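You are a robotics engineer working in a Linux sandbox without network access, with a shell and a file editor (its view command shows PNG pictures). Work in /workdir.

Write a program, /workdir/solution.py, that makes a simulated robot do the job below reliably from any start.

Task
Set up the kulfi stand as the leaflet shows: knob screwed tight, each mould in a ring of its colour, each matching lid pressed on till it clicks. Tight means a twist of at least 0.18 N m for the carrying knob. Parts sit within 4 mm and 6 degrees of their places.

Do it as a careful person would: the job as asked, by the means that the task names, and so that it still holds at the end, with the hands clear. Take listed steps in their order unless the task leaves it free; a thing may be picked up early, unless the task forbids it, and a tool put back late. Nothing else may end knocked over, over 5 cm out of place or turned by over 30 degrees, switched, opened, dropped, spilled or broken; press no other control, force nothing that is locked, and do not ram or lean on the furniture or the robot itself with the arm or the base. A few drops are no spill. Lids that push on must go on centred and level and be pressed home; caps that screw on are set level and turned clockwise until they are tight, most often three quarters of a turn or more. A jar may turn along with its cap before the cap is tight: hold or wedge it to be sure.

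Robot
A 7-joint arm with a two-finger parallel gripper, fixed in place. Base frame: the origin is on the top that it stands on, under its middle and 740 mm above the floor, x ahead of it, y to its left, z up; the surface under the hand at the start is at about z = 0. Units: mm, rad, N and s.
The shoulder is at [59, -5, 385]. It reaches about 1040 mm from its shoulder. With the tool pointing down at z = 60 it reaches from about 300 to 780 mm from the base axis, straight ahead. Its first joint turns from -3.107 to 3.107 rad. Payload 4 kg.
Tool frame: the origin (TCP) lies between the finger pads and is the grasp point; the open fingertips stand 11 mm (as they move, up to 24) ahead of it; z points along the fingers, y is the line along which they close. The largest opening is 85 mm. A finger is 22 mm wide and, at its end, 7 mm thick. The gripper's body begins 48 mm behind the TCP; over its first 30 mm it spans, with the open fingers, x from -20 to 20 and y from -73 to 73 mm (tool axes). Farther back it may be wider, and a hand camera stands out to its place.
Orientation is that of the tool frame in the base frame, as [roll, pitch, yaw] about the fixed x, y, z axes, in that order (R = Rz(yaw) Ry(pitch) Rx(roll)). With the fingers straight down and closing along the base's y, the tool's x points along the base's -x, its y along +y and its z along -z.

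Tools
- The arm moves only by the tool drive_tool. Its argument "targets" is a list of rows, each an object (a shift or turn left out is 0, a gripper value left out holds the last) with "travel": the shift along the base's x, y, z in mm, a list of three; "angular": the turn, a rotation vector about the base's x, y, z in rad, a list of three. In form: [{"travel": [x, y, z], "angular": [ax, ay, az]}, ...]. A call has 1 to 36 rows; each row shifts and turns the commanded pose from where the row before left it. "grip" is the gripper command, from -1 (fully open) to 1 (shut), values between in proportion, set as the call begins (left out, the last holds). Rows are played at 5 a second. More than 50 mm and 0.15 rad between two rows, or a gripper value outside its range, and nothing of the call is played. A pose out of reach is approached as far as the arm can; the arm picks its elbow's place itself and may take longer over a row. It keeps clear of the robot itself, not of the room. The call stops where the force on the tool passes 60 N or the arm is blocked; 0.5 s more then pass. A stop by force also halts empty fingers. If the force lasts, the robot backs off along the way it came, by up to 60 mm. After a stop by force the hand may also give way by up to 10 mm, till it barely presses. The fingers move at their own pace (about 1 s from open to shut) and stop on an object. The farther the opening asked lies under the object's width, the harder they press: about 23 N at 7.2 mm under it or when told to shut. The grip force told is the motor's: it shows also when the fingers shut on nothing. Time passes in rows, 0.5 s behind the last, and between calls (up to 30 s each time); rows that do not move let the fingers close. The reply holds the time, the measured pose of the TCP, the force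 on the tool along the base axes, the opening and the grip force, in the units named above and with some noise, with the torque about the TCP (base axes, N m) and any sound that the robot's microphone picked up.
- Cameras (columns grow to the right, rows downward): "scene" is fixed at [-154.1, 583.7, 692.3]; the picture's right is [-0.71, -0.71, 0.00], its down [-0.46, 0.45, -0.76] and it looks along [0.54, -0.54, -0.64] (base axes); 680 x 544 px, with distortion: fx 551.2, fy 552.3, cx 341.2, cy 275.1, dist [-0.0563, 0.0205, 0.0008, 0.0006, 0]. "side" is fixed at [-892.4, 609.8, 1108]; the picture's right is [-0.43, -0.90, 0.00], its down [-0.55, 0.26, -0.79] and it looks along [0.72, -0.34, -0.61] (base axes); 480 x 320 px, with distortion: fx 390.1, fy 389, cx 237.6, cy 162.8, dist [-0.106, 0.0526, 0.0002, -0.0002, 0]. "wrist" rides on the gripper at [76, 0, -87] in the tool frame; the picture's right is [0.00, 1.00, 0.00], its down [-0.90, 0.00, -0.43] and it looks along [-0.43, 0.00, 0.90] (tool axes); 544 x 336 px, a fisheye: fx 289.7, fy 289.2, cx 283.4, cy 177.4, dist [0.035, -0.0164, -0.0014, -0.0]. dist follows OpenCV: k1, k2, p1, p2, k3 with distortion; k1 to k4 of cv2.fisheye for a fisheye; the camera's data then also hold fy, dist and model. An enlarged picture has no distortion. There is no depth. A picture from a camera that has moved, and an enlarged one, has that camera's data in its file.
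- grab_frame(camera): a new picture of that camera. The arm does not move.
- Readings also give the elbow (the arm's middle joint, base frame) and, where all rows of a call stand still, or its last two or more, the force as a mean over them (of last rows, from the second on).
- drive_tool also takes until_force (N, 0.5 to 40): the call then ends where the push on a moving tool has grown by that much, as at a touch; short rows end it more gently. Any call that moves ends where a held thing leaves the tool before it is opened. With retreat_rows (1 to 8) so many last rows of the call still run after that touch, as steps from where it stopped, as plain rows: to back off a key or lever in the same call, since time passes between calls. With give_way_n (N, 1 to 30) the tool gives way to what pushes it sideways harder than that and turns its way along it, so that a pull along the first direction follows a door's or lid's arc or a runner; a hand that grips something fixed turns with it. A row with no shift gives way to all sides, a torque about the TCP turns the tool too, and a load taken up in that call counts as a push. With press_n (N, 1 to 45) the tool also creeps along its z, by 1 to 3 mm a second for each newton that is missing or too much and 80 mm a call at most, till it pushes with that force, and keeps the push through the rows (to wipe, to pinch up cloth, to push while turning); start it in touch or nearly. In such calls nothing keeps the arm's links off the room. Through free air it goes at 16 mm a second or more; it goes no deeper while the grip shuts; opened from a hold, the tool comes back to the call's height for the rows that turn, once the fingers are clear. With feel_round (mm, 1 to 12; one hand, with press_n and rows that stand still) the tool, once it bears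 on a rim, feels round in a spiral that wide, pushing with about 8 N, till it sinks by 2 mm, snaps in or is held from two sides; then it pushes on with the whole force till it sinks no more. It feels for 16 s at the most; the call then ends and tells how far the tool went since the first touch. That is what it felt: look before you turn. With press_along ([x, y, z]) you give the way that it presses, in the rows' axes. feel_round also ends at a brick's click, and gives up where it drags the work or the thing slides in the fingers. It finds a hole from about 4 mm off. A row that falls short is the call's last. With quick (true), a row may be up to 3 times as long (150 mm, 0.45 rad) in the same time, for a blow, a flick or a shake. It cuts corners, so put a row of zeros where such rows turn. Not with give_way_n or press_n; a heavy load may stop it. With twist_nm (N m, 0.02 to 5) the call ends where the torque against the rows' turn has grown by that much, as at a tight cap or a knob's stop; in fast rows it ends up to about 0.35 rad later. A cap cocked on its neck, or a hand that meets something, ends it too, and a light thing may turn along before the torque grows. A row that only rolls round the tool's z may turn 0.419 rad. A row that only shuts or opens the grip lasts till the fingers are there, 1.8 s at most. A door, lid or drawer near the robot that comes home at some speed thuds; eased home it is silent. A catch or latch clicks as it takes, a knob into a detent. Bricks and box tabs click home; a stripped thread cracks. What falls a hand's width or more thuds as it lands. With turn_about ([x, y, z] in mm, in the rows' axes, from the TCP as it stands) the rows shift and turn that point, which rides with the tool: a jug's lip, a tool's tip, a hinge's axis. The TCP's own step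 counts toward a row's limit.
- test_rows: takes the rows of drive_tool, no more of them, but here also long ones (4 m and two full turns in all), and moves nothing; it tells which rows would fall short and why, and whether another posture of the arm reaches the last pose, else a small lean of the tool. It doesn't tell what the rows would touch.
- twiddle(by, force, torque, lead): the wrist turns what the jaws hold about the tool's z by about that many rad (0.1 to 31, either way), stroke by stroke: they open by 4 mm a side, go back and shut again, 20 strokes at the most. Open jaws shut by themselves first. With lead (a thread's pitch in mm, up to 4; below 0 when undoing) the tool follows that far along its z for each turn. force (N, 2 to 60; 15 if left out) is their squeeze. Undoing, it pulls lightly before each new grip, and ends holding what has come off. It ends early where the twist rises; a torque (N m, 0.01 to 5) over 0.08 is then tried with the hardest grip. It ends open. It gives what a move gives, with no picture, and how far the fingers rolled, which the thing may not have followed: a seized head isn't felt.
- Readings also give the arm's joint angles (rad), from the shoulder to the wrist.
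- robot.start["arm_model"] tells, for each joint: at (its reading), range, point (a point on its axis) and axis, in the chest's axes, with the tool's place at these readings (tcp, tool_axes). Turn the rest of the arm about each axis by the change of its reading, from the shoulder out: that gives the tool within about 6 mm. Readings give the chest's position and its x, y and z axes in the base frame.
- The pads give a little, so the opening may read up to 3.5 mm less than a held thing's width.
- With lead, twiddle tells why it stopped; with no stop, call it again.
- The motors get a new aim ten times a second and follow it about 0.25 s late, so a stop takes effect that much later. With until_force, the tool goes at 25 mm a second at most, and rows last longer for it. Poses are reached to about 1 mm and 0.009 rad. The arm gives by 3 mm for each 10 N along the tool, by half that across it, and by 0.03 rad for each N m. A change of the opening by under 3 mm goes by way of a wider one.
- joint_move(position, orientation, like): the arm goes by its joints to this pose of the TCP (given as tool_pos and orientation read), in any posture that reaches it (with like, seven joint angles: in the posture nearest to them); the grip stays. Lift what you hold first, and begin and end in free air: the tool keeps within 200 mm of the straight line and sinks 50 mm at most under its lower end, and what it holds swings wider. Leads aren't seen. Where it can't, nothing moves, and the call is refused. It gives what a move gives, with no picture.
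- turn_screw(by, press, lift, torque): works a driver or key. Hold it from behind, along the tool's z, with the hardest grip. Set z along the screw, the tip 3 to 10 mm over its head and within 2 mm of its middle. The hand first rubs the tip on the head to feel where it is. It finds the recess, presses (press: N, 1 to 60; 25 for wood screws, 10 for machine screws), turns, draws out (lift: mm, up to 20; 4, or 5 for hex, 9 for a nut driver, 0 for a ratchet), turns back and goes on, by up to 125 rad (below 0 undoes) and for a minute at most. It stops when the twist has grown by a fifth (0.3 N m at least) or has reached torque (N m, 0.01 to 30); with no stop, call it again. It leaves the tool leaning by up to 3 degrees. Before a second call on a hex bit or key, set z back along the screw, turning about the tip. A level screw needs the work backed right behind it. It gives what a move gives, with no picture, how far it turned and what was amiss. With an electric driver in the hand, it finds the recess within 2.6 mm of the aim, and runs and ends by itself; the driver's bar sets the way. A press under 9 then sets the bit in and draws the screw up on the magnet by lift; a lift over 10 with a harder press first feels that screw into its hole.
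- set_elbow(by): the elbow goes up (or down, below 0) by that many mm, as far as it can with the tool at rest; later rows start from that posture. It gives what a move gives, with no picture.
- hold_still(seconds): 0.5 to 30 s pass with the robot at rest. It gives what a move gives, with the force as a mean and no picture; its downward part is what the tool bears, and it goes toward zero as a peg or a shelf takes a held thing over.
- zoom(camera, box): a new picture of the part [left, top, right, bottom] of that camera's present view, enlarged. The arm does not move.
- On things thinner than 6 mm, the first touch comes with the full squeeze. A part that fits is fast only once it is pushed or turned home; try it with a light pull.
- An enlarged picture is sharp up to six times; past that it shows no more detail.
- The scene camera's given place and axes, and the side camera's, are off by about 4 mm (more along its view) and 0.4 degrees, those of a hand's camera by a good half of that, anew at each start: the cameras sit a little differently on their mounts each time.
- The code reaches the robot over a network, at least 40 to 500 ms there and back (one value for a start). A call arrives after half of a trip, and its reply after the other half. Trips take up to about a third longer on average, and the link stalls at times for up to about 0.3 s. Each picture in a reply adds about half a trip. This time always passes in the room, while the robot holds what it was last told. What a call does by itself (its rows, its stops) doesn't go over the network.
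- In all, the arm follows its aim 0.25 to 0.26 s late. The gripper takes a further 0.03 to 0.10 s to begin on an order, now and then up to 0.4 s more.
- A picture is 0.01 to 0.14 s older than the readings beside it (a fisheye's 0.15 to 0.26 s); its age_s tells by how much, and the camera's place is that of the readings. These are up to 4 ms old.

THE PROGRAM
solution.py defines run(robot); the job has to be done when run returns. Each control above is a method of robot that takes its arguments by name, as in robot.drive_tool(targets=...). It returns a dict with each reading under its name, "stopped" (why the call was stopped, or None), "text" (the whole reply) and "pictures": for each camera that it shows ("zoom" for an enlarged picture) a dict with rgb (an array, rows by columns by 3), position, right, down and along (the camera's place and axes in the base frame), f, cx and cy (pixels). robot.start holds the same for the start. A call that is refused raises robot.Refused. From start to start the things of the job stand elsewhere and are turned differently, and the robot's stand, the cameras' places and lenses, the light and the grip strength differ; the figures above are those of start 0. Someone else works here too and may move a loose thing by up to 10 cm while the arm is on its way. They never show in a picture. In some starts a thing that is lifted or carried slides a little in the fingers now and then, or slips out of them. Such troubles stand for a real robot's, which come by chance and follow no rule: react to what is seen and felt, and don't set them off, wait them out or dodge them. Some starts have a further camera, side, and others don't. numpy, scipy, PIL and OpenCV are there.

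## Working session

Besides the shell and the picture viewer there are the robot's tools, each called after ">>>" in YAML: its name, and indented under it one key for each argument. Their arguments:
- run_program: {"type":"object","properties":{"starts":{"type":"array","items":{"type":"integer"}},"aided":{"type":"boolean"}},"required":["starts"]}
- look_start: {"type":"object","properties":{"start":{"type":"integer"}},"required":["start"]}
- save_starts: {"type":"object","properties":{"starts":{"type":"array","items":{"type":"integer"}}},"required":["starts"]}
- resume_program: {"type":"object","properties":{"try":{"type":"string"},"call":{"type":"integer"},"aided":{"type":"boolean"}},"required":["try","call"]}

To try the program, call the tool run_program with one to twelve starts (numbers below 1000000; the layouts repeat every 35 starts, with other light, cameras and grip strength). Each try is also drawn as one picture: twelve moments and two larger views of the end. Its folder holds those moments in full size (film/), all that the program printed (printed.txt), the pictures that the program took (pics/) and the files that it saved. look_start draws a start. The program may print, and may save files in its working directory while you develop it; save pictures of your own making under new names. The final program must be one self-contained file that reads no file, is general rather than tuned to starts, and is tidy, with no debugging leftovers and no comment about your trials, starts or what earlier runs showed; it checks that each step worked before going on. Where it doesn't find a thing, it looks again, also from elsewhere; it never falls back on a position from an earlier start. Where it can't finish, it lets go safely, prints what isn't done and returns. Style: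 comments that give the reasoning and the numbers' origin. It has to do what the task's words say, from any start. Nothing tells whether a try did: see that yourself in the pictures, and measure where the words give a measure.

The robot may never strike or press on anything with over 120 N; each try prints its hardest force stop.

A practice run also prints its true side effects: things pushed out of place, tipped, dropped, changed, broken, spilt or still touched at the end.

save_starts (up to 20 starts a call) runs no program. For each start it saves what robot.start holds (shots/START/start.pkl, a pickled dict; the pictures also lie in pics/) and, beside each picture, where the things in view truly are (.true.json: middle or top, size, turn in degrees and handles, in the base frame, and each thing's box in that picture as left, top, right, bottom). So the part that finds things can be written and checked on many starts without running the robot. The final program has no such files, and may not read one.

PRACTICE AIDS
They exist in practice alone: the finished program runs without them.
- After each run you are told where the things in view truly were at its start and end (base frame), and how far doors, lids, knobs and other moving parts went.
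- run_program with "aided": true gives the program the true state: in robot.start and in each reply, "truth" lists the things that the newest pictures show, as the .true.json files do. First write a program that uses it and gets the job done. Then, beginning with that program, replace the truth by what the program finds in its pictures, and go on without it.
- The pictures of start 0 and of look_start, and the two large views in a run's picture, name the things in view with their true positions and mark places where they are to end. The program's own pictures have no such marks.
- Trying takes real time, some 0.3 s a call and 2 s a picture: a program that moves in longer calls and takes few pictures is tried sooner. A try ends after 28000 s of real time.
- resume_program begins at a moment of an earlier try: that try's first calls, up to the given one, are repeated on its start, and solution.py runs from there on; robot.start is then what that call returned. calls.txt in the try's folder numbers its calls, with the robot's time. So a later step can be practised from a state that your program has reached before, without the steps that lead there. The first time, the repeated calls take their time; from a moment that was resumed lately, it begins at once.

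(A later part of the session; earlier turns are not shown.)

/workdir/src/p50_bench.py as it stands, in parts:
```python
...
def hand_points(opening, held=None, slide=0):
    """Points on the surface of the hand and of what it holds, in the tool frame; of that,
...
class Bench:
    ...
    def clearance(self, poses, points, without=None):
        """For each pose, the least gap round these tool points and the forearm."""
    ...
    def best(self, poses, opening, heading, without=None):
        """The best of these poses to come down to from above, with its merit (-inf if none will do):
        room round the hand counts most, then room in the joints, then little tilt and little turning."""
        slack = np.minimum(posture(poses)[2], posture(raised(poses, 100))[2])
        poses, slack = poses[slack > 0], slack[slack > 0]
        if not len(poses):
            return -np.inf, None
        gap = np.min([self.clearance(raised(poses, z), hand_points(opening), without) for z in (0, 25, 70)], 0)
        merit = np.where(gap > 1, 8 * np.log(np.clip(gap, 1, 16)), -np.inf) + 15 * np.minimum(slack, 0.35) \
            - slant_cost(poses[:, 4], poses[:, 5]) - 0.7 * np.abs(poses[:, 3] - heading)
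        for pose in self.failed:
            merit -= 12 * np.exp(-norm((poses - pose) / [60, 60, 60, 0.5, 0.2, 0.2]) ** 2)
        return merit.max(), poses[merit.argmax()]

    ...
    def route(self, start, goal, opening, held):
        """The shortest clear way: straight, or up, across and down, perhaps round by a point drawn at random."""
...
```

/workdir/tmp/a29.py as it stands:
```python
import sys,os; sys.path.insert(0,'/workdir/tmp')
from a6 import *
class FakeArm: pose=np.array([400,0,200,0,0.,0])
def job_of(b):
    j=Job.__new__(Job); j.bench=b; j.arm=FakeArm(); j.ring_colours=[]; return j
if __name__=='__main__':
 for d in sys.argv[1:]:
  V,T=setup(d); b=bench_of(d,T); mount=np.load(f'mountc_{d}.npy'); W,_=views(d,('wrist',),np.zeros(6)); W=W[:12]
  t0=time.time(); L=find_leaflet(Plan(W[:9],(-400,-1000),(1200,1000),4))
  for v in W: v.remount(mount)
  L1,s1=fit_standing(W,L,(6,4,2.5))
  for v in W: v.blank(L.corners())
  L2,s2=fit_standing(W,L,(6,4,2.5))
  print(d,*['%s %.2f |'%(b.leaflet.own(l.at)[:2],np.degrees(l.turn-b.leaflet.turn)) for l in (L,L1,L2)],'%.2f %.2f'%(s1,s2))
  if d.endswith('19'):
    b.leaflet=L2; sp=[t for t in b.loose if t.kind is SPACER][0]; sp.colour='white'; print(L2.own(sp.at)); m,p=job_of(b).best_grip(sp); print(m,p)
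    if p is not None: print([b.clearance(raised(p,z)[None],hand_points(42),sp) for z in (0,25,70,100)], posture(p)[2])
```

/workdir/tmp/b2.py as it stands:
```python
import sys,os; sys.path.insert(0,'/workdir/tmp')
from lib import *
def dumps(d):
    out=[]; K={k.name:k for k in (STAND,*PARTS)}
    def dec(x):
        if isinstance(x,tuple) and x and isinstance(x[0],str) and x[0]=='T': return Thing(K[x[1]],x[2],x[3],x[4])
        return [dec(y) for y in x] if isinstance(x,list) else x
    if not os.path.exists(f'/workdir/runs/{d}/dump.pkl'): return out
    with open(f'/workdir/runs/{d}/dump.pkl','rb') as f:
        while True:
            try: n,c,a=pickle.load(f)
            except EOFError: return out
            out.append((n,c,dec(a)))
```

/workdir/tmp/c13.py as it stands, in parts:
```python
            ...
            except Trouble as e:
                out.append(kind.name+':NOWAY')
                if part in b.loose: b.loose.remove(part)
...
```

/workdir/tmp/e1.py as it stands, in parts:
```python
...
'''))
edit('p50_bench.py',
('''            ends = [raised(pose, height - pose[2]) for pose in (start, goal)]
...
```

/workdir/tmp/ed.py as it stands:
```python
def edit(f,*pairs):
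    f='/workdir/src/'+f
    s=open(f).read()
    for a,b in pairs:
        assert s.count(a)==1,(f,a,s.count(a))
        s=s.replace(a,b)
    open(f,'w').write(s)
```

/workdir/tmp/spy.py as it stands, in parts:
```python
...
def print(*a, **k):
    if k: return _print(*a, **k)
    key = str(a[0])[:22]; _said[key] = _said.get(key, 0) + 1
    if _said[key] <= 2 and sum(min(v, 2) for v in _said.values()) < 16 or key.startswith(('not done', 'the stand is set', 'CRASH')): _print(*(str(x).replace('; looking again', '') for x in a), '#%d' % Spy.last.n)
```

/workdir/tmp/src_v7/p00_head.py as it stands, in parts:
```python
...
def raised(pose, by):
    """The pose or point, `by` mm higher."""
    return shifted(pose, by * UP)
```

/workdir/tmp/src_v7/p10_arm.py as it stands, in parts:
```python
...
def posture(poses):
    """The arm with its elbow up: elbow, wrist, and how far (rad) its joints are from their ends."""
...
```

```bash
cd /workdir/tmp && sed -e "s/out.append(kind.name+':NOWAY')/out.append(kind.name+':NOWAY'); import traceback; print(traceback.extract_tb(e.__traceback__)[0].lineno, part.at, pose.round(2), j.arm.pose.round(2), m, b.stand.at, b.leaflet.at, np.degrees(b.leaflet.turn), b.walls)/" c13.py > c14.py && timeout 300 python3 c14.py 33; cat spy.py
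```

```text
32 [779.   56.    0.5] [776.95  55.57  25.43   0.21   0.12   0.  ] [ 416.74 -142.95  176.93    1.18   -0.12    0.  ] 0.9705530027870619 [432.  -85.    0.5] [505.35 165.21   0.  ] 45.20254625767961 [(array([ 0.72, -0.69,  0.  ]), 751, 9999), (array([0.71, 0.71, 0.  ]), 699, 9999), (array([-0.71,  0.71,  0.  ]), 64, 258)]
33 lid:NOWAY 33s | 
# ======== dev only
import pickle as _pickle
np.set_printoptions(precision=2, suppress=True, linewidth=200)
DROP = {}
_LOG = open('log.txt', 'w')
def log(*a): print(*a, file=_LOG, flush=True)
_SKIP = ('stopped','text','time','tool_pos','orientation','force','wrist_torque','opening','finger_force','joint angles','elbow',"joints allow a turn about the tool's z of",'chest position','chest axes','truth','pictures','arm_model','mean force')
class Spy:
    def __init__(s, robot):
        s.robot, s.start, s.Refused, s.n = robot, robot.start, robot.Refused, 0; Spy.last = s
        s.out = open('calls.pkl', 'wb'); s.truth = robot.start.get('truth'); s.keep('start', {}, robot.start)
    def keep(s, name, kw, r):
        q = dict(r); q['pictures'] = {c: {k: v for k, v in p.items() if k != 'rgb'} for c, p in (r.get('pictures') or {}).items()}
        _pickle.dump((name, kw, q), s.out); s.out.flush()
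    busy, armed, dropped = False, None, 0
    rng = np.random.default_rng()
    def inject(s, kw):
        job = s.job
        if s.busy: return
        if not job.held: s.armed = None; return
        if 'until_force' in kw or 'twist_nm' in kw or len(kw['targets']) < 7 or 'press_n' in kw: return
        if s.armed is None: s.armed = s.rng.random() < DROP.get(job.held.kind.name, 0) and s.dropped < 7
        if not s.armed: return
        s.busy, s.armed = True, False; s.dropped += 1
        k = int(s.rng.integers(1, len(kw['targets']) - 1))
        r = s.drive_tool(targets=kw['targets'][:k])
        y = Rotation.from_euler('xyz', r['orientation']).as_matrix()[:, 1]
        if r['tool_pos'][2] - job.held.kind.height > 40:
            tilt = s.rng.uniform(-0.3, 0.5 if job.held.kind is not LID else 1.2) * (job.held.kind is not RACK)
            s.drive_tool(targets=[{'angular': (y * tilt / 9).tolist()}] * 9)
        s.drive_tool(targets=[{}], grip=1 - 2 * (r['opening'] + 14) / 85)
        s.drive_tool(targets=[{}] * 5)
        r = dict(s.drive_tool(targets=[{}], grip=1.0)); r['stopped'] = 'INJECTED DROP of ' + str(job.held) + ' at ' + str(r['tool_pos'])
        s.busy = False
        return r
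    def __getattr__(s, name):
        def call(**kw):
            if name == 'drive_tool' and DROP and (r := s.inject(kw)): return r
            r = getattr(s.robot, name)(**kw); s.n += 1; s.keep(name, kw, r)
            if r.get('truth'): s.truth = r['truth']
            o = {k: v for k, v in kw.items() if k != 'targets'}
            if 'targets' in kw: o['n'] = len(kw['targets']); o['d'] = np.round(np.sum([t.get('travel',[0,0,0]) for t in kw['targets']], 0), 1).tolist()
            if 'tool_pos' in r and name not in ('zoom', 'grab_frame'):
                log(f'#{s.n}', name, o, 't', r['time'], r['tool_pos'], 'F', r['force'], 'Mz', r['wrist_torque'][2], 'w', r['opening'], 'q', np.round(r['joint angles'], 1), r['stopped'] or '', {k: v for k, v in r.items() if k not in _SKIP and k not in str(r['stopped'])} or '')
            else: log(f'#{s.n}', name, o, r['text'][:200] if name == 'test_rows' else '')
            return r
        return call

_NAME={'kulfi stand':'stand','spacer tube':'spacer','ring rack':'rack','carrying knob':'knob','kulfi mould':'mould','mould lid':'lid'}
def truth(job, thing, full=False):
    T=[t for t in (job.robot.truth or []) if _NAME.get(t['name'])==thing.kind.name]
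    if not T: return None
    t=min(T,key=lambda t:norm(t['centre']-thing.middle)); e=np.round(thing.middle-t['centre'],1).tolist()
    if thing.kind.name in('stand','rack'): e.append(round(float(np.degrees(wrap(thing.turn-np.radians(t['yaw']),SIXTH))),1))
    return (e,{k:v for k,v in t.items() if k not in('name','size','box')}) if full else e
def dump(name, *a):
    def enc(x):
        if isinstance(x, Thing): return ('T', x.kind.name, x.at, x.axes, x.colour)
        return [enc(y) for y in x] if isinstance(x, list) else x
    with open('dump.pkl', 'ab') as f: _pickle.dump((name, Spy.last.n, [enc(x) for x in a]), f)
def report(job):
    job.robot.truth=job.robot.start.get('truth'); log('   errors',[(str(t),truth(job,t) and truth(job,t)[:2]) for t in job.bench.things()])

_run = run
def run(robot):
    import traceback
    try: _run(robot)
    except Exception as e:
        log(traceback.format_exc()); tb = traceback.extract_tb(e.__traceback__)
        print('CRASH', repr(e)[:200], [(f.name, f.lineno) for f in tb[-4:]])

_print, _said = print, {}
def print(*a, **k):
    if k: return _print(*a, **k)
    key = str(a[0])[:22]; _said[key] = _said.get(key, 0) + 1
    if _said[key] <= 2 and sum(min(v, 2) for v in _said.values()) < 16 or key.startswith(('not done', 'the stand is set', 'CRASH')): _print(*(str(x).replace('; looking again', '') for x in a), '#%d' % Spy.last.n)
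```

```bash
cd /workdir/tmp && sed -e "s/out.append(kind.name+':NOWAY')/out.append(kind.name+':NOWAY'); import pickle; G=shifted(q,over-kind.seat*UP); dbg(b,p,G,kind.width,held)/" c13.py > c14.py && python3 - <<'E'
s=open('c14.py').read()
s=s.replace("seen={}","""def dbg(b,p,G,w,held):
    print(p.round(2),G.round(2), posture(np.array([raised(p,z) for z in range(0,200,20)]))[2].round(2))
    pts=hand_points(w,held,0); print(b.clearance(np.array([raised(p,z) for z in range(0,200,20)]),pts).round(0))
    for k in range(6):
        t=time.time()
        try: r=b.route(p,G,w,held); print('ok',np.round(r,1).tolist(),time.time()-t)
        except Trouble: print('fail',time.time()-t)
seen={}""")
open('c14.py','w').write(s)
E
timeout 400 python3 c14.py 33; sed -n 30,33p c13.py | cut -c1-120
```

```text
[776.95  55.57  43.43   0.21   0.12   0.  ] [ 345.62 -106.71  170.93    0.21    0.12    0.  ] [0.37 0.37 0.37 0.37 0.36 0.35 0.33 0.31 0.28 0.25]
[  3.   5.   7.  -0. -10. -10. -11.  -8.  -3.   3.]
fail 20.38608145713806
fail 20.136977672576904
fail 18.510015726089478
ok [[777.0, 55.6, 60.3, 0.2, 0.1, 0.0], [784.4, -38.0, 106.7, 0.2, 0.1, 0.0], [345.6, -106.7, 189.0, 0.2, 0.1, 0.0], [345.6, -106.7, 170.9, 0.2, 0.1, 0.0]] 12.305841207504272
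fail 21.360853910446167
fail 19.65803098678589
33 lid:NOWAY 145s |                 else:
                    over=146*UP-25*level(q[3]) if kind is LID else 104*UP
                    b.route(p,shifted(q,over-kind.seat*UP),kind.width,held); j.arm.pose=raised(q,75 if kind is not SPACE
                b.built.append(replace(goal,at=goal.at-7*UP*(kind is KNOB)))
```

```bash
cd /workdir/tmp && python3 - <<'E'
from ed import edit
edit('p50_bench.py',("for z in (0, 25, 70)], 0)","for z in (0, 25, 60, 100)], 0)"))
E
cd .. && ./build.sh dev && cd tmp && timeout 560 python3 c13.py
```

```text
1996 solution.py
0 rack:out 15s | 2 14s | 3 16s | 4 14s | 5 rack:out 15s | 6 13s | 7 13s | 8 13s | 9 mould:-22[14, 14] 15s | 10 rack:out 21s | 11 14s | 12 12s | 13 11s | 14 12s | 15 rack:out mould:-13[14, 14] 15s | 16 15s | 17 12s | 18 14s | 19 spacer:-41[14, 14] 18s | 20 12s | 21 11s | 22 mould:-9[14, 14] 14s | 23 12s | 24 13s | 25 12s | 26 12s | 27 13s | 28 15s | 29 rack:out 17s | 30 13s | 31 mould:-10[14, 14] 13s | 32 14s | 33 13s | 34 12s | 
```

>>> run_program:
  starts: [36,45,50,57,68,54,44,40,64,66,35,71]
  aided: true

```text
start 36: the program ran to its end; ended at 774 s after 410 calls; force stops 0; side effects: none; picture: runs/037_start36/film.png
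truly, at the start (base frame, mm): kulfi stand middle [425.0, -35.0, 44.0], turned -46.0 degrees; spacer tube middle [734.0, 12.0, 18.0], turned 118.0 degrees; ring rack middle [263.0, 133.0, 15.0], turned -51.0 degrees; kulfi mould middle [482.0, -166.0, 40.0], turned 171.0 degrees; kulfi mould middle [731.0, -177.0, 40.0], turned -54.0 degrees; kulfi mould middle [800.0, -7.0, 40.0], turned 175.0 degrees; kulfi mould middle [319.0, -126.0, 40.0], turned -59.0 degrees; kulfi mould middle [517.0, 95.0, 40.0], turned 35.0 degrees; kulfi mould middle [703.0, -80.0, 40.0], turned 56.0 degrees; carrying knob middle [443.0, 218.0, 29.0], turned -150.0 degrees; mould lid middle [632.0, -182.0, 7.0], turned -103.0 degrees; mould lid middle [572.0, -257.0, 7.0], turned 136.0 degrees; mould lid middle [375.0, -233.0, 7.0], turned -102.0 degrees; mould lid middle [467.0, -286.0, 7.0], turned -131.0 degrees; mould lid middle [607.0, -86.0, 7.0], turned 46.0 degrees; mould lid middle [683.0, -248.0, 7.0], turned 76.0 degrees
truly, at the end (base frame, mm): kulfi stand middle [425.0, -35.0, 44.0], turned -46.0 degrees; spacer tube middle [425.0, -34.0, 25.0], turned 117.0 degrees; ring rack middle [425.0, -35.0, 58.0], turned -44.0 degrees; kulfi mould middle [469.0, -79.0, 47.0], turned 175.0 degrees; kulfi mould middle [485.0, -19.0, 47.0], turned -139.0 degrees; kulfi mould middle [409.0, -95.0, 47.0], turned -116.0 degrees; kulfi mould middle [382.0, 10.0, 47.0], turned -24.0 degrees; kulfi mould middle [365.0, -50.0, 47.0], turned -17.0 degrees; kulfi mould middle [442.0, 25.0, 47.0], turned -131.0 degrees; carrying knob middle [425.0, -35.0, 101.0], turned -165.0 degrees; mould lid middle [382.0, 10.0, 84.0], turned -74.0 degrees; mould lid middle [485.0, -19.0, 84.0], turned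 161.0 degrees; mould lid middle [409.0, -95.0, 84.0], turned -73.0 degrees; mould lid middle [469.0, -78.0, 84.0], turned -76.0 degrees; mould lid middle [365.0, -50.0, 84.0], turned 28.0 degrees; mould lid middle [442.0, 25.0, 84.0], turned 94.0 degrees
the stand is not to be seen #21
stopped in row 8: the held thing left the tool; the commanded pose is now the measured one #238
the pink mould was dropped #239
the stand is set up #410

start 45: the program ran to its end; ended at 682 s after 367 calls; force stops 0; side effects: none; picture: runs/037_start45/film.png
truly, at the start (base frame, mm): kulfi stand middle [217.0, 184.0, 44.0], turned -1.0 degrees; spacer tube middle [374.0, 323.0, 18.0], turned -38.0 degrees; ring rack middle [-9.0, 262.0, 15.0], turned 0.0 degrees; kulfi mould middle [541.0, 164.0, 40.0], turned -156.0 degrees; kulfi mould middle [366.0, 196.0, 40.0], turned -155.0 degrees; kulfi mould middle [470.0, 441.0, 40.0], turned 179.0 degrees; kulfi mould middle [406.0, 396.0, 40.0], turned 57.0 degrees; kulfi mould middle [537.0, 496.0, 40.0], turned 101.0 degrees; kulfi mould middle [467.0, 221.0, 40.0], turned -60.0 degrees; carrying knob middle [22.0, 383.0, 29.0], turned 174.0 degrees; mould lid middle [489.0, 322.0, 7.0], turned 87.0 degrees; mould lid middle [241.0, 356.0, 7.0], turned 98.0 degrees; mould lid middle [378.0, 117.0, 7.0], turned 22.0 degrees; mould lid middle [490.0, -50.0, 7.0], turned 115.0 degrees; mould lid middle [302.0, 51.0, 7.0], turned -174.0 degrees; mould lid middle [465.0, 73.0, 7.0], turned -4.0 degrees
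truly, at the end (base frame, mm): kulfi stand middle [220.0, 183.0, 44.0], turned -7.0 degrees; spacer tube middle [219.0, 183.0, 25.0], turned -70.0 degrees; ring rack middle [220.0, 183.0, 58.0], turned -8.0 degrees; kulfi mould middle [159.0, 191.0, 47.0], turned 53.0 degrees; kulfi mould middle [258.0, 232.0, 47.0], turned -77.0 degrees; kulfi mould middle [244.0, 126.0, 47.0], turned -148.0 degrees; kulfi mould middle [281.0, 176.0, 47.0], turned 49.0 degrees; kulfi mould middle [183.0, 134.0, 47.0], turned -56.0 degrees; kulfi mould middle [196.0, 241.0, 47.0], turned -113.0 degrees; carrying knob middle [219.0, 183.0, 101.0], turned 150.0 degrees; mould lid middle [281.0, 176.0, 84.0], turned 103.0 degrees; mould lid middle [183.0, 134.0, 84.0], turned 12.0 degrees; mould lid middle [196.0, 241.0, 84.0], turned 47.0 degrees; mould lid middle [159.0, 191.0, 84.0], turned -146.0 degrees; mould lid middle [258.0, 232.0, 84.0], turned 111.0 degrees; mould lid middle [244.0, 126.0, 84.0], turned -70.0 degrees
the stand is set up #367

start 50: the program ran to its end; ended at 935 s after 548 calls; force stops 0; side effects: none; picture: runs/037_start50/film.png
truly, at the start (base frame, mm): kulfi stand middle [363.0, 302.0, 44.0], turned 2.0 degrees; spacer tube middle [521.0, 536.0, 18.0], turned -82.0 degrees; ring rack middle [120.0, 287.0, 15.0], turned 9.0 degrees; kulfi mould middle [601.0, 72.0, 40.0], turned -9.0 degrees; kulfi mould middle [656.0, 374.0, 40.0], turned 11.0 degrees; kulfi mould middle [629.0, 511.0, 40.0], turned 47.0 degrees; kulfi mould middle [487.0, 464.0, 40.0], turned -39.0 degrees; kulfi mould middle [651.0, 582.0, 40.0], turned 116.0 degrees; kulfi mould middle [521.0, 589.0, 40.0], turned 79.0 degrees; carrying knob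 middle [398.0, 446.0, 29.0], turned 70.0 degrees; mould lid middle [264.0, 172.0, 7.0], turned 176.0 degrees; mould lid middle [588.0, 269.0, 7.0], turned -124.0 degrees; mould lid middle [682.0, 147.0, 7.0], turned 166.0 degrees; mould lid middle [506.0, 63.0, 7.0], turned 115.0 degrees; mould lid middle [511.0, 319.0, 7.0], turned -22.0 degrees; mould lid middle [518.0, 167.0, 7.0], turned 102.0 degrees
truly, at the end (base frame, mm): kulfi stand middle [366.0, 299.0, 44.0], turned -1.0 degrees; spacer tube middle [365.0, 299.0, 25.0], turned -82.0 degrees; ring rack middle [366.0, 299.0, 58.0], turned -1.0 degrees; kulfi mould middle [428.0, 298.0, 47.0], turned 47.0 degrees; kulfi mould middle [333.0, 246.0, 47.0], turned 13.0 degrees; kulfi mould middle [335.0, 354.0, 47.0], turned 72.0 degrees; kulfi mould middle [304.0, 301.0, 47.0], turned 9.0 degrees; kulfi mould middle [397.0, 352.0, 47.0], turned 114.0 degrees; kulfi mould middle [396.0, 244.0, 47.0], turned 4.0 degrees; carrying knob middle [366.0, 299.0, 101.0], turned 58.0 degrees; mould lid middle [304.0, 301.0, 84.0], turned -142.0 degrees; mould lid middle [333.0, 246.0, 84.0], turned -121.0 degrees; mould lid middle [335.0, 354.0, 84.0], turned 137.0 degrees; mould lid middle [428.0, 298.0, 84.0], turned -137.0 degrees; mould lid middle [397.0, 352.0, 84.0], turned -78.0 degrees; mould lid middle [396.0, 244.0, 84.0], turned 50.0 degrees
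stopped in row 8: the held thing left the tool; the commanded pose is now the measured one #54
the rack was dropped #55
the black knob is not between the fingers #93
the black knob is not where it was #98
the pink mould is not to be made out in the hand #335
the pink mould did not go home #374
the green lid is not to be made out in the hand #482
the green lid is not to be made out in the hand #485
the stand is set up #548

start 57: the program ran to its end; ended at 693 s after 366 calls; force stops 0; side effects: none; picture: runs/037_start57/film.png
truly, at the start (base frame, mm): kulfi stand middle [502.0, -85.0, 44.0], turned -45.0 degrees; spacer tube middle [846.0, -151.0, 18.0], turned 24.0 degrees; ring rack middle [368.0, 121.0, 15.0], turned 74.0 degrees; kulfi mould middle [644.0, -174.0, 40.0], turned 115.0 degrees; kulfi mould middle [709.0, -115.0, 40.0], turned -37.0 degrees; kulfi mould middle [586.0, 64.0, 40.0], turned 37.0 degrees; kulfi mould middle [790.0, -95.0, 40.0], turned -166.0 degrees; kulfi mould middle [918.0, -125.0, 40.0], turned -83.0 degrees; kulfi mould middle [668.0, 1.0, 40.0], turned -145.0 degrees; carrying knob middle [667.0, -271.0, 29.0], turned 17.0 degrees; mould lid middle [825.0, -220.0, 7.0], turned -126.0 degrees; mould lid middle [392.0, -219.0, 7.0], turned 15.0 degrees; mould lid middle [494.0, -394.0, 7.0], turned -48.0 degrees; mould lid middle [585.0, -248.0, 7.0], turned -134.0 degrees; mould lid middle [551.0, -313.0, 7.0], turned -17.0 degrees; mould lid middle [687.0, -349.0, 7.0], turned 131.0 degrees
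truly, at the end (base frame, mm): kulfi stand middle [502.0, -84.0, 44.0], turned -45.0 degrees; spacer tube middle [502.0, -84.0, 25.0], turned 23.0 degrees; ring rack middle [502.0, -84.0, 58.0], turned 75.0 degrees; kulfi mould middle [518.0, -24.0, 47.0], turned 113.0 degrees; kulfi mould middle [546.0, -128.0, 47.0], turned -87.0 degrees; kulfi mould middle [442.0, -100.0, 47.0], turned 23.0 degrees; kulfi mould middle [485.0, -144.0, 47.0], turned -140.0 degrees; kulfi mould middle [458.0, -41.0, 47.0], turned -140.0 degrees; kulfi mould middle [561.0, -69.0, 47.0], turned -26.0 degrees; carrying knob middle [502.0, -84.0, 101.0], turned -7.0 degrees; mould lid middle [485.0, -144.0, 84.0], turned 0.0 degrees; mould lid middle [458.0, -41.0, 84.0], turned -14.0 degrees; mould lid middle [442.0, -100.0, 84.0], turned -20.0 degrees; mould lid middle [518.0, -24.0, 84.0], turned -118.0 degrees; mould lid middle [546.0, -128.0, 84.0], turned -59.0 degrees; mould lid middle [561.0, -69.0, 84.0], turned 40.0 degrees
the yellow lid is not between the fingers #263
the stand is set up #366

start 68: the program ran to its end; ended at 1372 s after 635 calls; force stops 0; side effects: none; picture: runs/037_start68/film.png
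truly, at the start (base frame, mm): kulfi stand middle [432.0, -85.0, 44.0], turned -45.0 degrees; spacer tube middle [421.0, 163.0, 18.0], turned 172.0 degrees; ring rack middle [262.0, 106.0, 15.0], turned -25.0 degrees; kulfi mould middle [319.0, -249.0, 40.0], turned -150.0 degrees; kulfi mould middle [424.0, -276.0, 40.0], turned -34.0 degrees; kulfi mould middle [707.0, -218.0, 40.0], turned -31.0 degrees; kulfi mould middle [507.0, -248.0, 40.0], turned -42.0 degrees; kulfi mould middle [605.0, -57.0, 40.0], turned 125.0 degrees; kulfi mould middle [757.0, -160.0, 40.0], turned 62.0 degrees; carrying knob middle [638.0, -147.0, 29.0], turned -169.0 degrees; mould lid middle [562.0, -180.0, 7.0], turned 76.0 degrees; mould lid middle [480.0, -350.0, 7.0], turned -26.0 degrees; mould lid middle [671.0, -333.0, 7.0], turned 31.0 degrees; mould lid middle [601.0, -291.0, 7.0], turned -11.0 degrees; mould lid middle [779.0, 56.0, 7.0], turned 89.0 degrees; mould lid middle [551.0, -410.0, 7.0], turned -110.0 degrees
truly, at the end (base frame, mm): kulfi stand middle [432.0, -85.0, 44.0], turned -47.0 degrees; spacer tube middle [431.0, -84.0, 25.0], turned 130.0 degrees; ring rack middle [431.0, -85.0, 58.0], turned -47.0 degrees; kulfi mould middle [390.0, -39.0, 47.0], turned -97.0 degrees; kulfi mould middle [492.0, -72.0, 47.0], turned -96.0 degrees; kulfi mould middle [414.0, -144.0, 47.0], turned -37.0 degrees; kulfi mould middle [474.0, -130.0, 47.0], turned 6.0 degrees; kulfi mould middle [371.0, -99.0, 47.0], turned 109.0 degrees; kulfi mould middle [449.0, -26.0, 47.0], turned 155.0 degrees; carrying knob middle [431.0, -85.0, 101.0], turned 174.0 degrees; mould lid middle [390.0, -39.0, 84.0], turned 72.0 degrees; mould lid middle [371.0, -99.0, 84.0],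 turned 120.0 degrees; mould lid middle [414.0, -144.0, 84.0], turned 165.0 degrees; mould lid middle [474.0, -130.0, 84.0], turned 52.0 degrees; mould lid middle [492.0, -72.0, 84.0], turned 145.0 degrees; mould lid middle [449.0, -26.0, 84.0], turned -141.0 degrees
the yellow lid is not near [779.  56.] #48
the yellow lid is not near [ 730. -118.] #62
the white spacer is not between the fingers #170
the white spacer is not where it was #175
stopped in row 10: the held thing left the tool; the commanded pose is now the measured one #408
the pink mould was dropped #409
the stand is set up #635

start 54: the program ran to its end; ended at 785 s after 384 calls; force stops 0; side effects: none; picture: runs/037_start54/film.png
truly, at the start (base frame, mm): kulfi stand middle [470.0, -64.0, 44.0], turned -45.0 degrees; ring rack middle [316.0, 122.0, 15.0], turned -17.0 degrees; kulfi mould middle [755.0, -95.0, 40.0], turned 119.0 degrees; kulfi mould middle [645.0, -129.0, 40.0], turned 4.0 degrees; kulfi mould middle [704.0, -286.0, 40.0], turned 50.0 degrees; kulfi mould middle [817.0, -149.0, 40.0], turned 72.0 degrees; kulfi mould middle [678.0, -25.0, 40.0], turned -117.0 degrees; kulfi mould middle [510.0, 79.0, 40.0], turned 126.0 degrees; carrying knob middle [581.0, 43.0, 29.0], turned 150.0 degrees; mould lid middle [527.0, -219.0, 7.0], turned -6.0 degrees; mould lid middle [583.0, -287.0, 7.0], turned -31.0 degrees; mould lid middle [705.0, -196.0, 7.0], turned -126.0 degrees; mould lid middle [401.0, -369.0, 7.0], turned 92.0 degrees; mould lid middle [412.0, -182.0, 7.0], turned -135.0 degrees; mould lid middle [759.0, 31.0, 7.0], turned -82.0 degrees
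truly, at the end (base frame, mm): kulfi stand middle [469.0, -66.0, 44.0], turned -46.0 degrees; spacer tube middle [469.0, -65.0, 25.0], turned -53.0 degrees; ring rack middle [468.0, -66.0, 58.0], turned -46.0 degrees; kulfi mould middle [425.0, -21.0, 47.0], turned 56.0 degrees; kulfi mould middle [529.0, -51.0, 47.0], turned -49.0 degrees; kulfi mould middle [485.0, -7.0, 47.0], turned 7.0 degrees; kulfi mould middle [511.0, -109.0, 47.0], turned 39.0 degrees; kulfi mould middle [408.0, -81.0, 47.0], turned -166.0 degrees; kulfi mould middle [452.0, -125.0, 47.0], turned 127.0 degrees; carrying knob middle [468.0, -66.0, 101.0], turned 133.0 degrees; mould lid middle [425.0, -21.0, 84.0], turned 31.0 degrees; mould lid middle [529.0, -51.0, 84.0], turned -69.0 degrees; mould lid middle [452.0, -125.0, 84.0], turned -96.0 degrees; mould lid middle [511.0, -109.0, 84.0], turned -70.0 degrees; mould lid middle [408.0, -81.0, 84.0], turned -144.0 degrees; mould lid middle [485.0, -7.0, 84.0], turned -137.0 degrees
the stand is set up #384

start 44: the program ran to its end; ended at 644 s after 355 calls; force stops 0; side effects: none; picture: runs/037_start44/film.png
truly, at the start (base frame, mm): kulfi stand middle [446.0, -62.0, 44.0], turned -46.0 degrees; spacer tube middle [698.0, 13.0, 18.0], turned -7.0 degrees; ring rack middle [255.0, 106.0, 15.0], turned -29.0 degrees; kulfi mould middle [546.0, -181.0, 40.0], turned 82.0 degrees; kulfi mould middle [777.0, 122.0, 40.0], turned 41.0 degrees; kulfi mould middle [622.0, -156.0, 40.0], turned -102.0 degrees; kulfi mould middle [648.0, -369.0, 40.0], turned 166.0 degrees; kulfi mould middle [795.0, -150.0, 40.0], turned 170.0 degrees; kulfi mould middle [599.0, 42.0, 40.0], turned -81.0 degrees;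 carrying knob middle [446.0, 157.0, 29.0], turned -46.0 degrees; mould lid middle [370.0, -224.0, 7.0], turned -158.0 degrees; mould lid middle [680.0, -101.0, 7.0], turned 119.0 degrees; mould lid middle [685.0, -214.0, 7.0], turned 38.0 degrees; mould lid middle [597.0, -244.0, 7.0], turned 153.0 degrees; mould lid middle [429.0, -391.0, 7.0], turned 167.0 degrees; mould lid middle [452.0, -273.0, 7.0], turned 84.0 degrees
truly, at the end (base frame, mm): kulfi stand middle [446.0, -62.0, 44.0], turned -46.0 degrees; spacer tube middle [445.0, -61.0, 25.0], turned -10.0 degrees; ring rack middle [446.0, -62.0, 58.0], turned -46.0 degrees; kulfi mould middle [489.0, -106.0, 47.0], turned 122.0 degrees; kulfi mould middle [506.0, -48.0, 47.0], turned 40.0 degrees; kulfi mould middle [428.0, -121.0, 47.0], turned -156.0 degrees; kulfi mould middle [402.0, -17.0, 47.0], turned 141.0 degrees; kulfi mould middle [385.0, -77.0, 47.0], turned 33.0 degrees; kulfi mould middle [463.0, -2.0, 47.0], turned -78.0 degrees; carrying knob middle [446.0, -62.0, 101.0], turned -61.0 degrees; mould lid middle [489.0, -106.0, 84.0], turned -159.0 degrees; mould lid middle [385.0, -77.0, 84.0], turned 168.0 degrees; mould lid middle [428.0, -121.0, 84.0], turned 46.0 degrees; mould lid middle [402.0, -17.0, 84.0], turned 46.0 degrees; mould lid middle [506.0, -48.0, 84.0], turned 133.0 degrees; mould lid middle [463.0, -2.0, 84.0], turned 81.0 degrees
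the stand is set up #355

start 40: the program ran to its end; ended at 701 s after 377 calls; force stops 0; side effects: none; picture: runs/037_start40/film.png
truly, at the start (base frame, mm): kulfi stand middle [396.0, 21.0, 44.0], turned -45.0 degrees; spacer tube middle [593.0, 24.0, 18.0], turned -160.0 degrees; ring rack middle [207.0, 176.0, 15.0], turned -40.0 degrees; kulfi mould middle [528.0, -114.0, 40.0], turned 140.0 degrees; kulfi mould middle [529.0, -227.0, 40.0], turned 8.0 degrees; kulfi mould middle [381.0, 255.0, 40.0], turned 141.0 degrees; kulfi mould middle [298.0, -188.0, 40.0], turned 91.0 degrees; kulfi mould middle [710.0, -87.0, 40.0], turned -138.0 degrees; kulfi mould middle [641.0, -28.0, 40.0], turned 33.0 degrees; carrying knob middle [538.0, 57.0, 29.0], turned -138.0 degrees; mould lid middle [352.0, -109.0, 7.0], turned -43.0 degrees; mould lid middle [435.0, -285.0, 7.0], turned -68.0 degrees; mould lid middle [660.0, -159.0, 7.0], turned 83.0 degrees; mould lid middle [628.0, -237.0, 7.0], turned -33.0 degrees; mould lid middle [717.0, 51.0, 7.0], turned -99.0 degrees; mould lid middle [562.0, -52.0, 7.0], turned -47.0 degrees
truly, at the end (base frame, mm): kulfi stand middle [396.0, 21.0, 44.0], turned -45.0 degrees; spacer tube middle [395.0, 21.0, 25.0], turned -159.0 degrees; ring rack middle [395.0, 21.0, 58.0], turned -45.0 degrees; kulfi mould middle [439.0, -24.0, 47.0], turned 166.0 degrees; kulfi mould middle [456.0, 36.0, 47.0], turned 2.0 degrees; kulfi mould middle [379.0, -38.0, 47.0], turned 95.0 degrees; kulfi mould middle [352.0, 65.0, 47.0], turned 90.0 degrees; kulfi mould middle [336.0, 6.0, 47.0], turned 148.0 degrees; kulfi mould middle [412.0, 81.0, 47.0], turned 42.0 degrees; carrying knob middle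 [396.0, 21.0, 101.0], turned -164.0 degrees; mould lid middle [352.0, 65.0, 84.0], turned -25.0 degrees; mould lid middle [456.0, 36.0, 84.0], turned -115.0 degrees; mould lid middle [412.0, 81.0, 84.0], turned 69.0 degrees; mould lid middle [439.0, -24.0, 84.0], turned -141.0 degrees; mould lid middle [336.0, 6.0, 84.0], turned -129.0 degrees; mould lid middle [379.0, -38.0, 84.0], turned -40.0 degrees
the stand is set up #377

start 64: the program ran to its end; ended at 655 s after 347 calls; force stops 0; side effects: none; picture: runs/037_start64/film.png
truly, at the start (base frame, mm): kulfi stand middle [375.0, -71.0, 44.0], turned -45.0 degrees; spacer tube middle [323.0, -222.0, 18.0], turned 151.0 degrees; ring rack middle [209.0, 116.0, 15.0], turned -29.0 degrees; kulfi mould middle [565.0, -224.0, 40.0], turned 36.0 degrees; kulfi mould middle [610.0, -8.0, 40.0], turned -174.0 degrees; kulfi mould middle [543.0, 50.0, 40.0], turned -47.0 degrees; kulfi mould middle [507.0, -159.0, 40.0], turned 32.0 degrees; kulfi mould middle [609.0, -267.0, 40.0], turned 134.0 degrees; kulfi mould middle [364.0, 193.0, 40.0], turned -173.0 degrees; carrying knob middle [462.0, 17.0, 29.0], turned -117.0 degrees; mould lid middle [243.0, -264.0, 7.0], turned 106.0 degrees; mould lid middle [499.0, -276.0, 7.0], turned 178.0 degrees; mould lid middle [712.0, 24.0, 7.0], turned -36.0 degrees; mould lid middle [451.0, -213.0, 7.0], turned 51.0 degrees; mould lid middle [558.0, -58.0, 7.0], turned 36.0 degrees; mould lid middle [654.0, -92.0, 7.0], turned -80.0 degrees
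truly, at the end (base frame, mm): kulfi stand middle [375.0, -71.0, 44.0], turned -45.0 degrees; spacer tube middle [374.0, -71.0, 25.0], turned 149.0 degrees; ring rack middle [374.0, -70.0, 58.0], turned -45.0 degrees; kulfi mould middle [331.0, -26.0, 47.0], turned 39.0 degrees; kulfi mould middle [314.0, -86.0, 47.0], turned 127.0 degrees; kulfi mould middle [390.0, -10.0, 47.0], turned -45.0 degrees; kulfi mould middle [419.0, -115.0, 47.0], turned 45.0 degrees; kulfi mould middle [435.0, -54.0, 47.0], turned 45.0 degrees; kulfi mould middle [358.0, -130.0, 47.0], turned 151.0 degrees; carrying knob middle [374.0, -71.0, 101.0], turned -133.0 degrees; mould lid middle [331.0, -26.0, 84.0], turned 141.0 degrees; mould lid middle [314.0, -86.0, 84.0], turned 123.0 degrees; mould lid middle [390.0, -10.0, 84.0], turned 87.0 degrees; mould lid middle [419.0, -115.0, 84.0], turned 69.0 degrees; mould lid middle [435.0, -54.0, 84.0], turned 5.0 degrees; mould lid middle [358.0, -130.0, 84.0], turned -27.0 degrees
the stand is set up #347

start 66: the program ran to its end; ended at 778 s after 383 calls; force stops 0; side effects: none; picture: runs/037_start66/film.png
truly, at the start (base frame, mm): kulfi stand middle [467.0, -50.0, 44.0], turned -45.0 degrees; spacer tube middle [723.0, -69.0, 18.0], turned -74.0 degrees; ring rack middle [235.0, 68.0, 15.0], turned -42.0 degrees; kulfi mould middle [898.0, -116.0, 40.0], turned -172.0 degrees; kulfi mould middle [643.0, -8.0, 40.0], turned 10.0 degrees; kulfi mould middle [671.0, -120.0, 40.0], turned 42.0 degrees; kulfi mould middle [575.0, -130.0, 40.0], turned -11.0 degrees; kulfi mould middle [644.0, -209.0, 40.0], turned -78.0 degrees; kulfi mould middle [881.0, -35.0, 40.0], turned 29.0 degrees; carrying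 knob middle [485.0, 116.0, 29.0], turned 104.0 degrees; mould lid middle [390.0, -277.0, 7.0], turned 19.0 degrees; mould lid middle [481.0, -251.0, 7.0], turned 10.0 degrees; mould lid middle [664.0, -338.0, 7.0], turned 80.0 degrees; mould lid middle [377.0, -379.0, 7.0], turned -122.0 degrees; mould lid middle [318.0, -120.0, 7.0], turned -124.0 degrees; mould lid middle [773.0, -174.0, 7.0], turned -103.0 degrees
truly, at the end (base frame, mm): kulfi stand middle [459.0, -50.0, 44.0], turned -46.0 degrees; spacer tube middle [459.0, -50.0, 25.0], turned -53.0 degrees; ring rack middle [459.0, -49.0, 58.0], turned -46.0 degrees; kulfi mould middle [416.0, -5.0, 47.0], turned 166.0 degrees; kulfi mould middle [399.0, -65.0, 47.0], turned -38.0 degrees; kulfi mould middle [477.0, 10.0, 47.0], turned 40.0 degrees; kulfi mould middle [502.0, -94.0, 47.0], turned 28.0 degrees; kulfi mould middle [518.0, -35.0, 47.0], turned -77.0 degrees; kulfi mould middle [441.0, -110.0, 47.0], turned 78.0 degrees; carrying knob middle [459.0, -50.0, 101.0], turned 83.0 degrees; mould lid middle [416.0, -5.0, 84.0], turned 67.0 degrees; mould lid middle [518.0, -35.0, 84.0], turned 6.0 degrees; mould lid middle [477.0, 10.0, 84.0], turned 36.0 degrees; mould lid middle [502.0, -94.0, 84.0], turned -99.0 degrees; mould lid middle [399.0, -65.0, 84.0], turned -140.0 degrees; mould lid middle [441.0, -110.0, 84.0], turned -120.0 degrees
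the stand is set up #383

start 35: the program ran to its end; ended at 732 s after 394 calls; force stops 0; side effects: none; picture: runs/037_start35/film.png
truly, at the start (base frame, mm): kulfi stand middle [361.0, 56.0, 44.0], turned -45.0 degrees; spacer tube middle [523.0, 41.0, 18.0], turned 34.0 degrees; ring rack middle [166.0, 212.0, 15.0], turned -24.0 degrees; kulfi mould middle [363.0, -128.0, 40.0], turned 169.0 degrees; kulfi mould middle [611.0, 68.0, 40.0], turned -64.0 degrees; kulfi mould middle [677.0, 148.0, 40.0], turned -36.0 degrees; kulfi mould middle [742.0, 111.0, 40.0], turned -164.0 degrees; kulfi mould middle [723.0, -76.0, 40.0], turned 180.0 degrees; kulfi mould middle [589.0, -16.0, 40.0], turned -132.0 degrees; carrying knob middle [315.0, 350.0, 29.0], turned 73.0 degrees; mould lid middle [450.0, -55.0, 7.0], turned -62.0 degrees; mould lid middle [517.0, -104.0, 7.0], turned 72.0 degrees; mould lid middle [564.0, -180.0, 7.0], turned 92.0 degrees; mould lid middle [373.0, -276.0, 7.0], turned -172.0 degrees; mould lid middle [202.0, -25.0, 7.0], turned 175.0 degrees; mould lid middle [455.0, 192.0, 7.0], turned -15.0 degrees
truly, at the end (base frame, mm): kulfi stand middle [358.0, 53.0, 44.0], turned -45.0 degrees; spacer tube middle [358.0, 53.0, 25.0], turned 28.0 degrees; ring rack middle [358.0, 54.0, 58.0], turned -45.0 degrees; kulfi mould middle [403.0, 10.0, 47.0], turned -166.0 degrees; kulfi mould middle [418.0, 69.0, 47.0], turned -8.0 degrees; kulfi mould middle [342.0, -5.0, 47.0], turned 24.0 degrees; kulfi mould middle [314.0, 97.0, 47.0], turned 141.0 degrees; kulfi mould middle [298.0, 38.0, 47.0], turned 83.0 degrees; kulfi mould middle [375.0, 114.0, 47.0], turned -137.0 degrees; carrying knob middle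 [358.0, 54.0, 101.0], turned 56.0 degrees; mould lid middle [403.0, 10.0, 84.0], turned -67.0 degrees; mould lid middle [418.0, 69.0, 84.0], turned -2.0 degrees; mould lid middle [375.0, 114.0, 84.0], turned 94.0 degrees; mould lid middle [314.0, 97.0, 84.0], turned -161.0 degrees; mould lid middle [298.0, 38.0, 84.0], turned -120.0 degrees; mould lid middle [342.0, -5.0, 84.0], turned -23.0 degrees
the pink lid did not go home #308
the stand is set up #394

start 71: the program ran to its end; ended at 661 s after 360 calls; force stops 0; side effects: none; picture: runs/037_start71/film.png
truly, at the start (base frame, mm): kulfi stand middle [425.0, -35.0, 44.0], turned -46.0 degrees; spacer tube middle [734.0, 12.0, 18.0], turned 118.0 degrees; ring rack middle [263.0, 133.0, 15.0], turned -51.0 degrees; kulfi mould middle [482.0, -165.0, 40.0], turned 171.0 degrees; kulfi mould middle [731.0, -177.0, 40.0], turned -54.0 degrees; kulfi mould middle [800.0, -6.0, 40.0], turned 175.0 degrees; kulfi mould middle [319.0, -126.0, 40.0], turned -59.0 degrees; kulfi mould middle [517.0, 95.0, 40.0], turned 35.0 degrees; kulfi mould middle [703.0, -79.0, 40.0], turned 56.0 degrees; carrying knob middle [443.0, 218.0, 29.0], turned -150.0 degrees; mould lid middle [632.0, -182.0, 7.0], turned -103.0 degrees; mould lid middle [572.0, -257.0, 7.0], turned 136.0 degrees; mould lid middle [375.0, -233.0, 7.0], turned -102.0 degrees; mould lid middle [467.0, -285.0, 7.0], turned -131.0 degrees; mould lid middle [607.0, -86.0, 7.0], turned 46.0 degrees; mould lid middle [683.0, -248.0, 7.0], turned 76.0 degrees
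truly, at the end (base frame, mm): kulfi stand middle [428.0, -40.0, 44.0], turned -52.0 degrees; spacer tube middle [428.0, -40.0, 25.0], turned 112.0 degrees; ring rack middle [427.0, -40.0, 58.0], turned -53.0 degrees; kulfi mould middle [391.0, 9.0, 47.0], turned 171.0 degrees; kulfi mould middle [366.0, -47.0, 47.0], turned -153.0 degrees; kulfi mould middle [452.0, 17.0, 47.0], turned 110.0 degrees; kulfi mould middle [465.0, -89.0, 47.0], turned -60.0 degrees; kulfi mould middle [489.0, -32.0, 47.0], turned -35.0 degrees; kulfi mould middle [404.0, -96.0, 47.0], turned 54.0 degrees; carrying knob middle [428.0, -40.0, 101.0], turned -175.0 degrees; mould lid middle [391.0, 9.0, 84.0], turned -92.0 degrees; mould lid middle [489.0, -32.0, 84.0], turned -156.0 degrees; mould lid middle [452.0, 17.0, 84.0], turned -101.0 degrees; mould lid middle [465.0, -89.0, 84.0], turned -101.0 degrees; mould lid middle [366.0, -47.0, 84.0], turned 24.0 degrees; mould lid middle [404.0, -96.0, 84.0], turned 52.0 degrees
the stand is set up #360
```

```bash
cd /workdir && cp -r src tmp/src_v8 && cat tmp/lg.sh tmp/ev.sh && grep -n -E "stand |calibrate|TROUBLE|leaflet " runs/037_start36/log.txt | head -24 | cut -c1-220
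```

```text
#!/bin/bash
# lg.sh run from to [width]: compact log between call numbers
awk -v a=$2 -v b=$3 '/^#[0-9]+ /{n=substr($1,2)+0} n>=a&&n<=b' /workdir/runs/$1/log.txt | grep -v recognise | sed -e 's/drive_tool //' -e "s/{'camera': 'wrist'.*//" -e "s/'turn_about': \[[^]]*\], //" -e "s/\('grip': -\?[01]\.[0-9][0-9]\)[0-9]*/\1/" -e "s/'d': \[0.0, 0.0, 0.0\]//" -e "s/'//g" -e "s/ q \[[^]]*\]//" -e "s/; the commanded pose is now the measured one//" | cut -c1-${4:-200}
#!/bin/bash
# ev.sh run [from to]: the notable events
/workdir/tmp/lg.sh $1 ${2:-0} ${3:-99999} 400 | awk '/^#[0-9]+ /{n=$1; if ($0~/snap|thud|crack/ && $0!~/until_force|press_n/) print n, "thud"; next} /TROUBLE|close|nudge|set down|peck|pressed|not tight|askew|Traceback|Error/ || (/^pick/ && /merit -/) {print n, $0}' | sed -e 's/array(//g' -e 's/foot_top_z.*//' -e 's/yaw: [-0-9.]*, //' -e 's/  */ /g' -e 's/\.[0-9][0-9]* /. /2g' -e 's/TROUBLE/!/' | cut -c1-${W:-170}
25:   stand [429.24 -39.45   0.  ] 13.6 0.49 truth [4.2, -4.5, -0.5, -0.4]
26:leaflet [539.98 204.     0.  ] 44.01313158049619 stand [429.24 -39.45   0.  ]
29:   stand [422.08 -35.2    0.  ] 15.8 0.35 truth [-2.9, -0.2, -0.5, 1.8]
30:TROUBLE the stand is not to be seen
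56:   stand [424.29 -29.37   0.  ] 14.0 0.49 truth [-0.7, 5.6, -0.5, -0.0]
57:leaflet [537.99 207.42   0.  ] 44.27532500444724 stand [424.29 -29.37   0.  ]
60:   stand [425.48 -42.05   0.  ] 12.3 0.42 truth [0.5, -7.0, -0.5, -1.7]
64:   stand [266.08 134.67   0.  ] 2.1 0.41 truth [-158.9, 169.7, -0.5, -11.9]
68:   stand [421.72 -31.     0.  ] 15.1 0.40 truth [-3.3, 4.0, -0.5, 1.1]
70:   calibrate? [-0.84  3.09  0.    2.84 -1.05  0.28] [0.76 1.95 0.22] 0.06861313868613139
71:   calibrate? [-0.1   3.76 -0.02  1.98 -0.54  0.52] [-0.76  3.27  0.94] 0.07894736842105263
72:   calibrate? [-0.26  3.61  0.01  1.73 -1.01  1.2 ] [0.01 3.03 0.98] 0.06932153392330384
73:calibrate [ 0.    0.    0.    1.98 -0.54  0.52] [-0.76  3.27  0.94] 0.07894736842105263 [-54.0, 59.3, -0.5, -2.5]
76:   stand [421.41 -30.96   0.  ] 12.9 0.42 truth [-3.6, 4.0, -0.5, -1.1]
80:   stand [426.29 -33.18   0.  ] 12.3 0.39 truth [1.3, 1.8, -0.5, -1.7]
84:   stand [425.84 -41.95   0.  ] 12.2 0.42 truth [0.8, -7.0, -0.5, -1.8]
86:   calibrate? [ 0.76 -0.29  0.03  2.3   1.06  7.32] [-1.2   0.95 -0.05] 0.9737318840579711
87:   calibrate? [ 0.75 -0.29  0.03  2.07  0.92  7.36] [-1.67  1.74  0.38] 0.677536231884058
88:   calibrate? [ 0.76 -0.29 -0.01  2.3   1.05  7.32] [-1.21  0.98 -0.15] 0.9728260869565217
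89:calibrate [0.   0.   0.   2.3  1.06 7.32] [-1.2   0.95 -0.05] 0.9737318840579711 [0.3, -0.7, -0.5, -0.3]
165:   stand [425.26 -35.69   0.  ] 13.7 0.97 truth [0.3, -0.7, -0.5, -0.3]
172:   stand [425.56 -35.3    0.  ] 13.7 0.91 truth [0.6, -0.3, -0.5, -0.3]
191:   stand [425.48 -35.28   0.  ] 13.6 0.64 truth [0.5, -0.3, -0.5, -0.4]
198:   stand [425.77 -35.03   0.  ] 16.4 0.63 truth [0.8, -0.0, -0.5, 2.4]
```

```bash
cd /workdir && cat tmp/b6.py; tmp/ev.sh 037_start68 1 180 | cut -c1-230 | head -90
```

```text
import sys; sys.path.insert(0,'/workdir/tmp')
from b2 import *
from PIL import Image
rows=[]
for a in sys.argv[1:]:
    d,n=a.split(':'); C=calls(d); Z=[i for i in range(int(n),len(C)) if C[i][0]=='zoom'][:3]; row=[]
    for i in Z:
        im=pic(C[i][2])['rgb']; im=np.clip(im*(150/np.percentile(im,70)),0,255).astype(np.uint8); s=330/max(im.shape[:2]); im=cv2.resize(im,None,fx=s,fy=s,interpolation=cv2.INTER_AREA)
        im=np.pad(im,((0,330-im.shape[0]),(0,330-im.shape[1]),(0,0))); cv2.putText(im,f'{d[4:]} {i}',(4,14),0,.5,(0,255,255)); row.append(im)
    rows.append(np.hstack(row))
Image.fromarray(np.vstack(rows)).save('/workdir/tmp/v.png')
#42 close [779.21 55. 6. ] ([779.17, 56.18, 4. ]), [-0. , -0.07, -1. ]), 0.61, ([0.2, 0.2, -2.3], {centre: [779.0, 56.0, 7.0], tilt: 0, 
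#48 close [759.21 53. 23. ] ([758.71, 53.93, 21.16]), [-0.64, -0.77, 0.01]), 0.35, ([-20.3, -2.1, 14.2], {centre: [779.0, 56.0, 7.0], tilt: 0, 
#48 ! the yellow lid is not near [779. 56.]
#62 close [779.61 35. 23. ] ([780.59, 37. , 22.77]), [-0.49, 0.87, 0.02]), 0.23, ([1.6, -18.2, 15.8], {centre: [779.0, 56.0, 7.0], tilt: 0, 
#62 ! the yellow lid is not near [ 730. -118.]
#70 ! the yellow lid is not near [680. 280.]
#84 close [311.63 147. 6. ] ([308.29, 146.31, 20.73]), [ 0.52, -0. , -0. ]), 0.31, ([-253.7, 326.3, 13.7], {centre: [562.0, -180.0, 7.0], tilt: 0, 
#91 close [211.63 81. 6. ] ([214.35, 82.28, 30.28]), [ 0.58, -0. , -0.16]), 0.29, ([-347.7, 262.3, 23.3], {centre: [562.0, -180.0, 7.0], tilt: 0, 
#97 close [331.63 151. 23. ] ([330.79, 151.35, 22.92]), [0.55, 0.83, 0.03]), 0.23, ([-231.2, 331.4, 15.9], {centre: [562.0, -180.0, 7.0], tilt: 0, 
#97 ! the yellow lid is not near [328. 193.]
#112 close [223.46 49. 23. ] ([225.02, 50.86, 23.37]), [-0.04, -1. , 0.06]), 0.26, ([-337.0, 230.9, 16.4], {centre: [562.0, -180.0, 7.0], tilt: 0, 
#118 close [307.46 117. 23. ] ([307.49, 118.98, 30.12]), [-0.16, 0.98, 0.14]), 0.35, ([-254.5, 299.0, 23.1], {centre: [562.0, -180.0, 7.0], tilt: 0, 
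#118 ! the yellow lid is not near [ 353. -151.]
#126 ! the yellow lid is not near [ 546. -476.]
#134 ! the yellow lid is not near [ 59. -330.]
#148 close [ 260.25 -495. 23. ] ([ 259.43, -493.84, 24.13]), [0.96, 0.28, 0.01]), 0.16, ([-220.6, -143.8, 17.1], {centre: [480.0, -350.0, 7.0], tilt: 0, 
#148 ! the yellow lid is not near [ 192. -667.]
#162 close [779.21 55. 6. ] ([779.07, 56.55, 4.87]), [ 0.01, 0.01, -1. ]), 0.63, ([0.1, 0.6, -2.1], {centre: [779.0, 56.0, 7.0], tilt: 0, 
#170 ! the white spacer is not between the fingers
#175 ! the white spacer is not where it was
```

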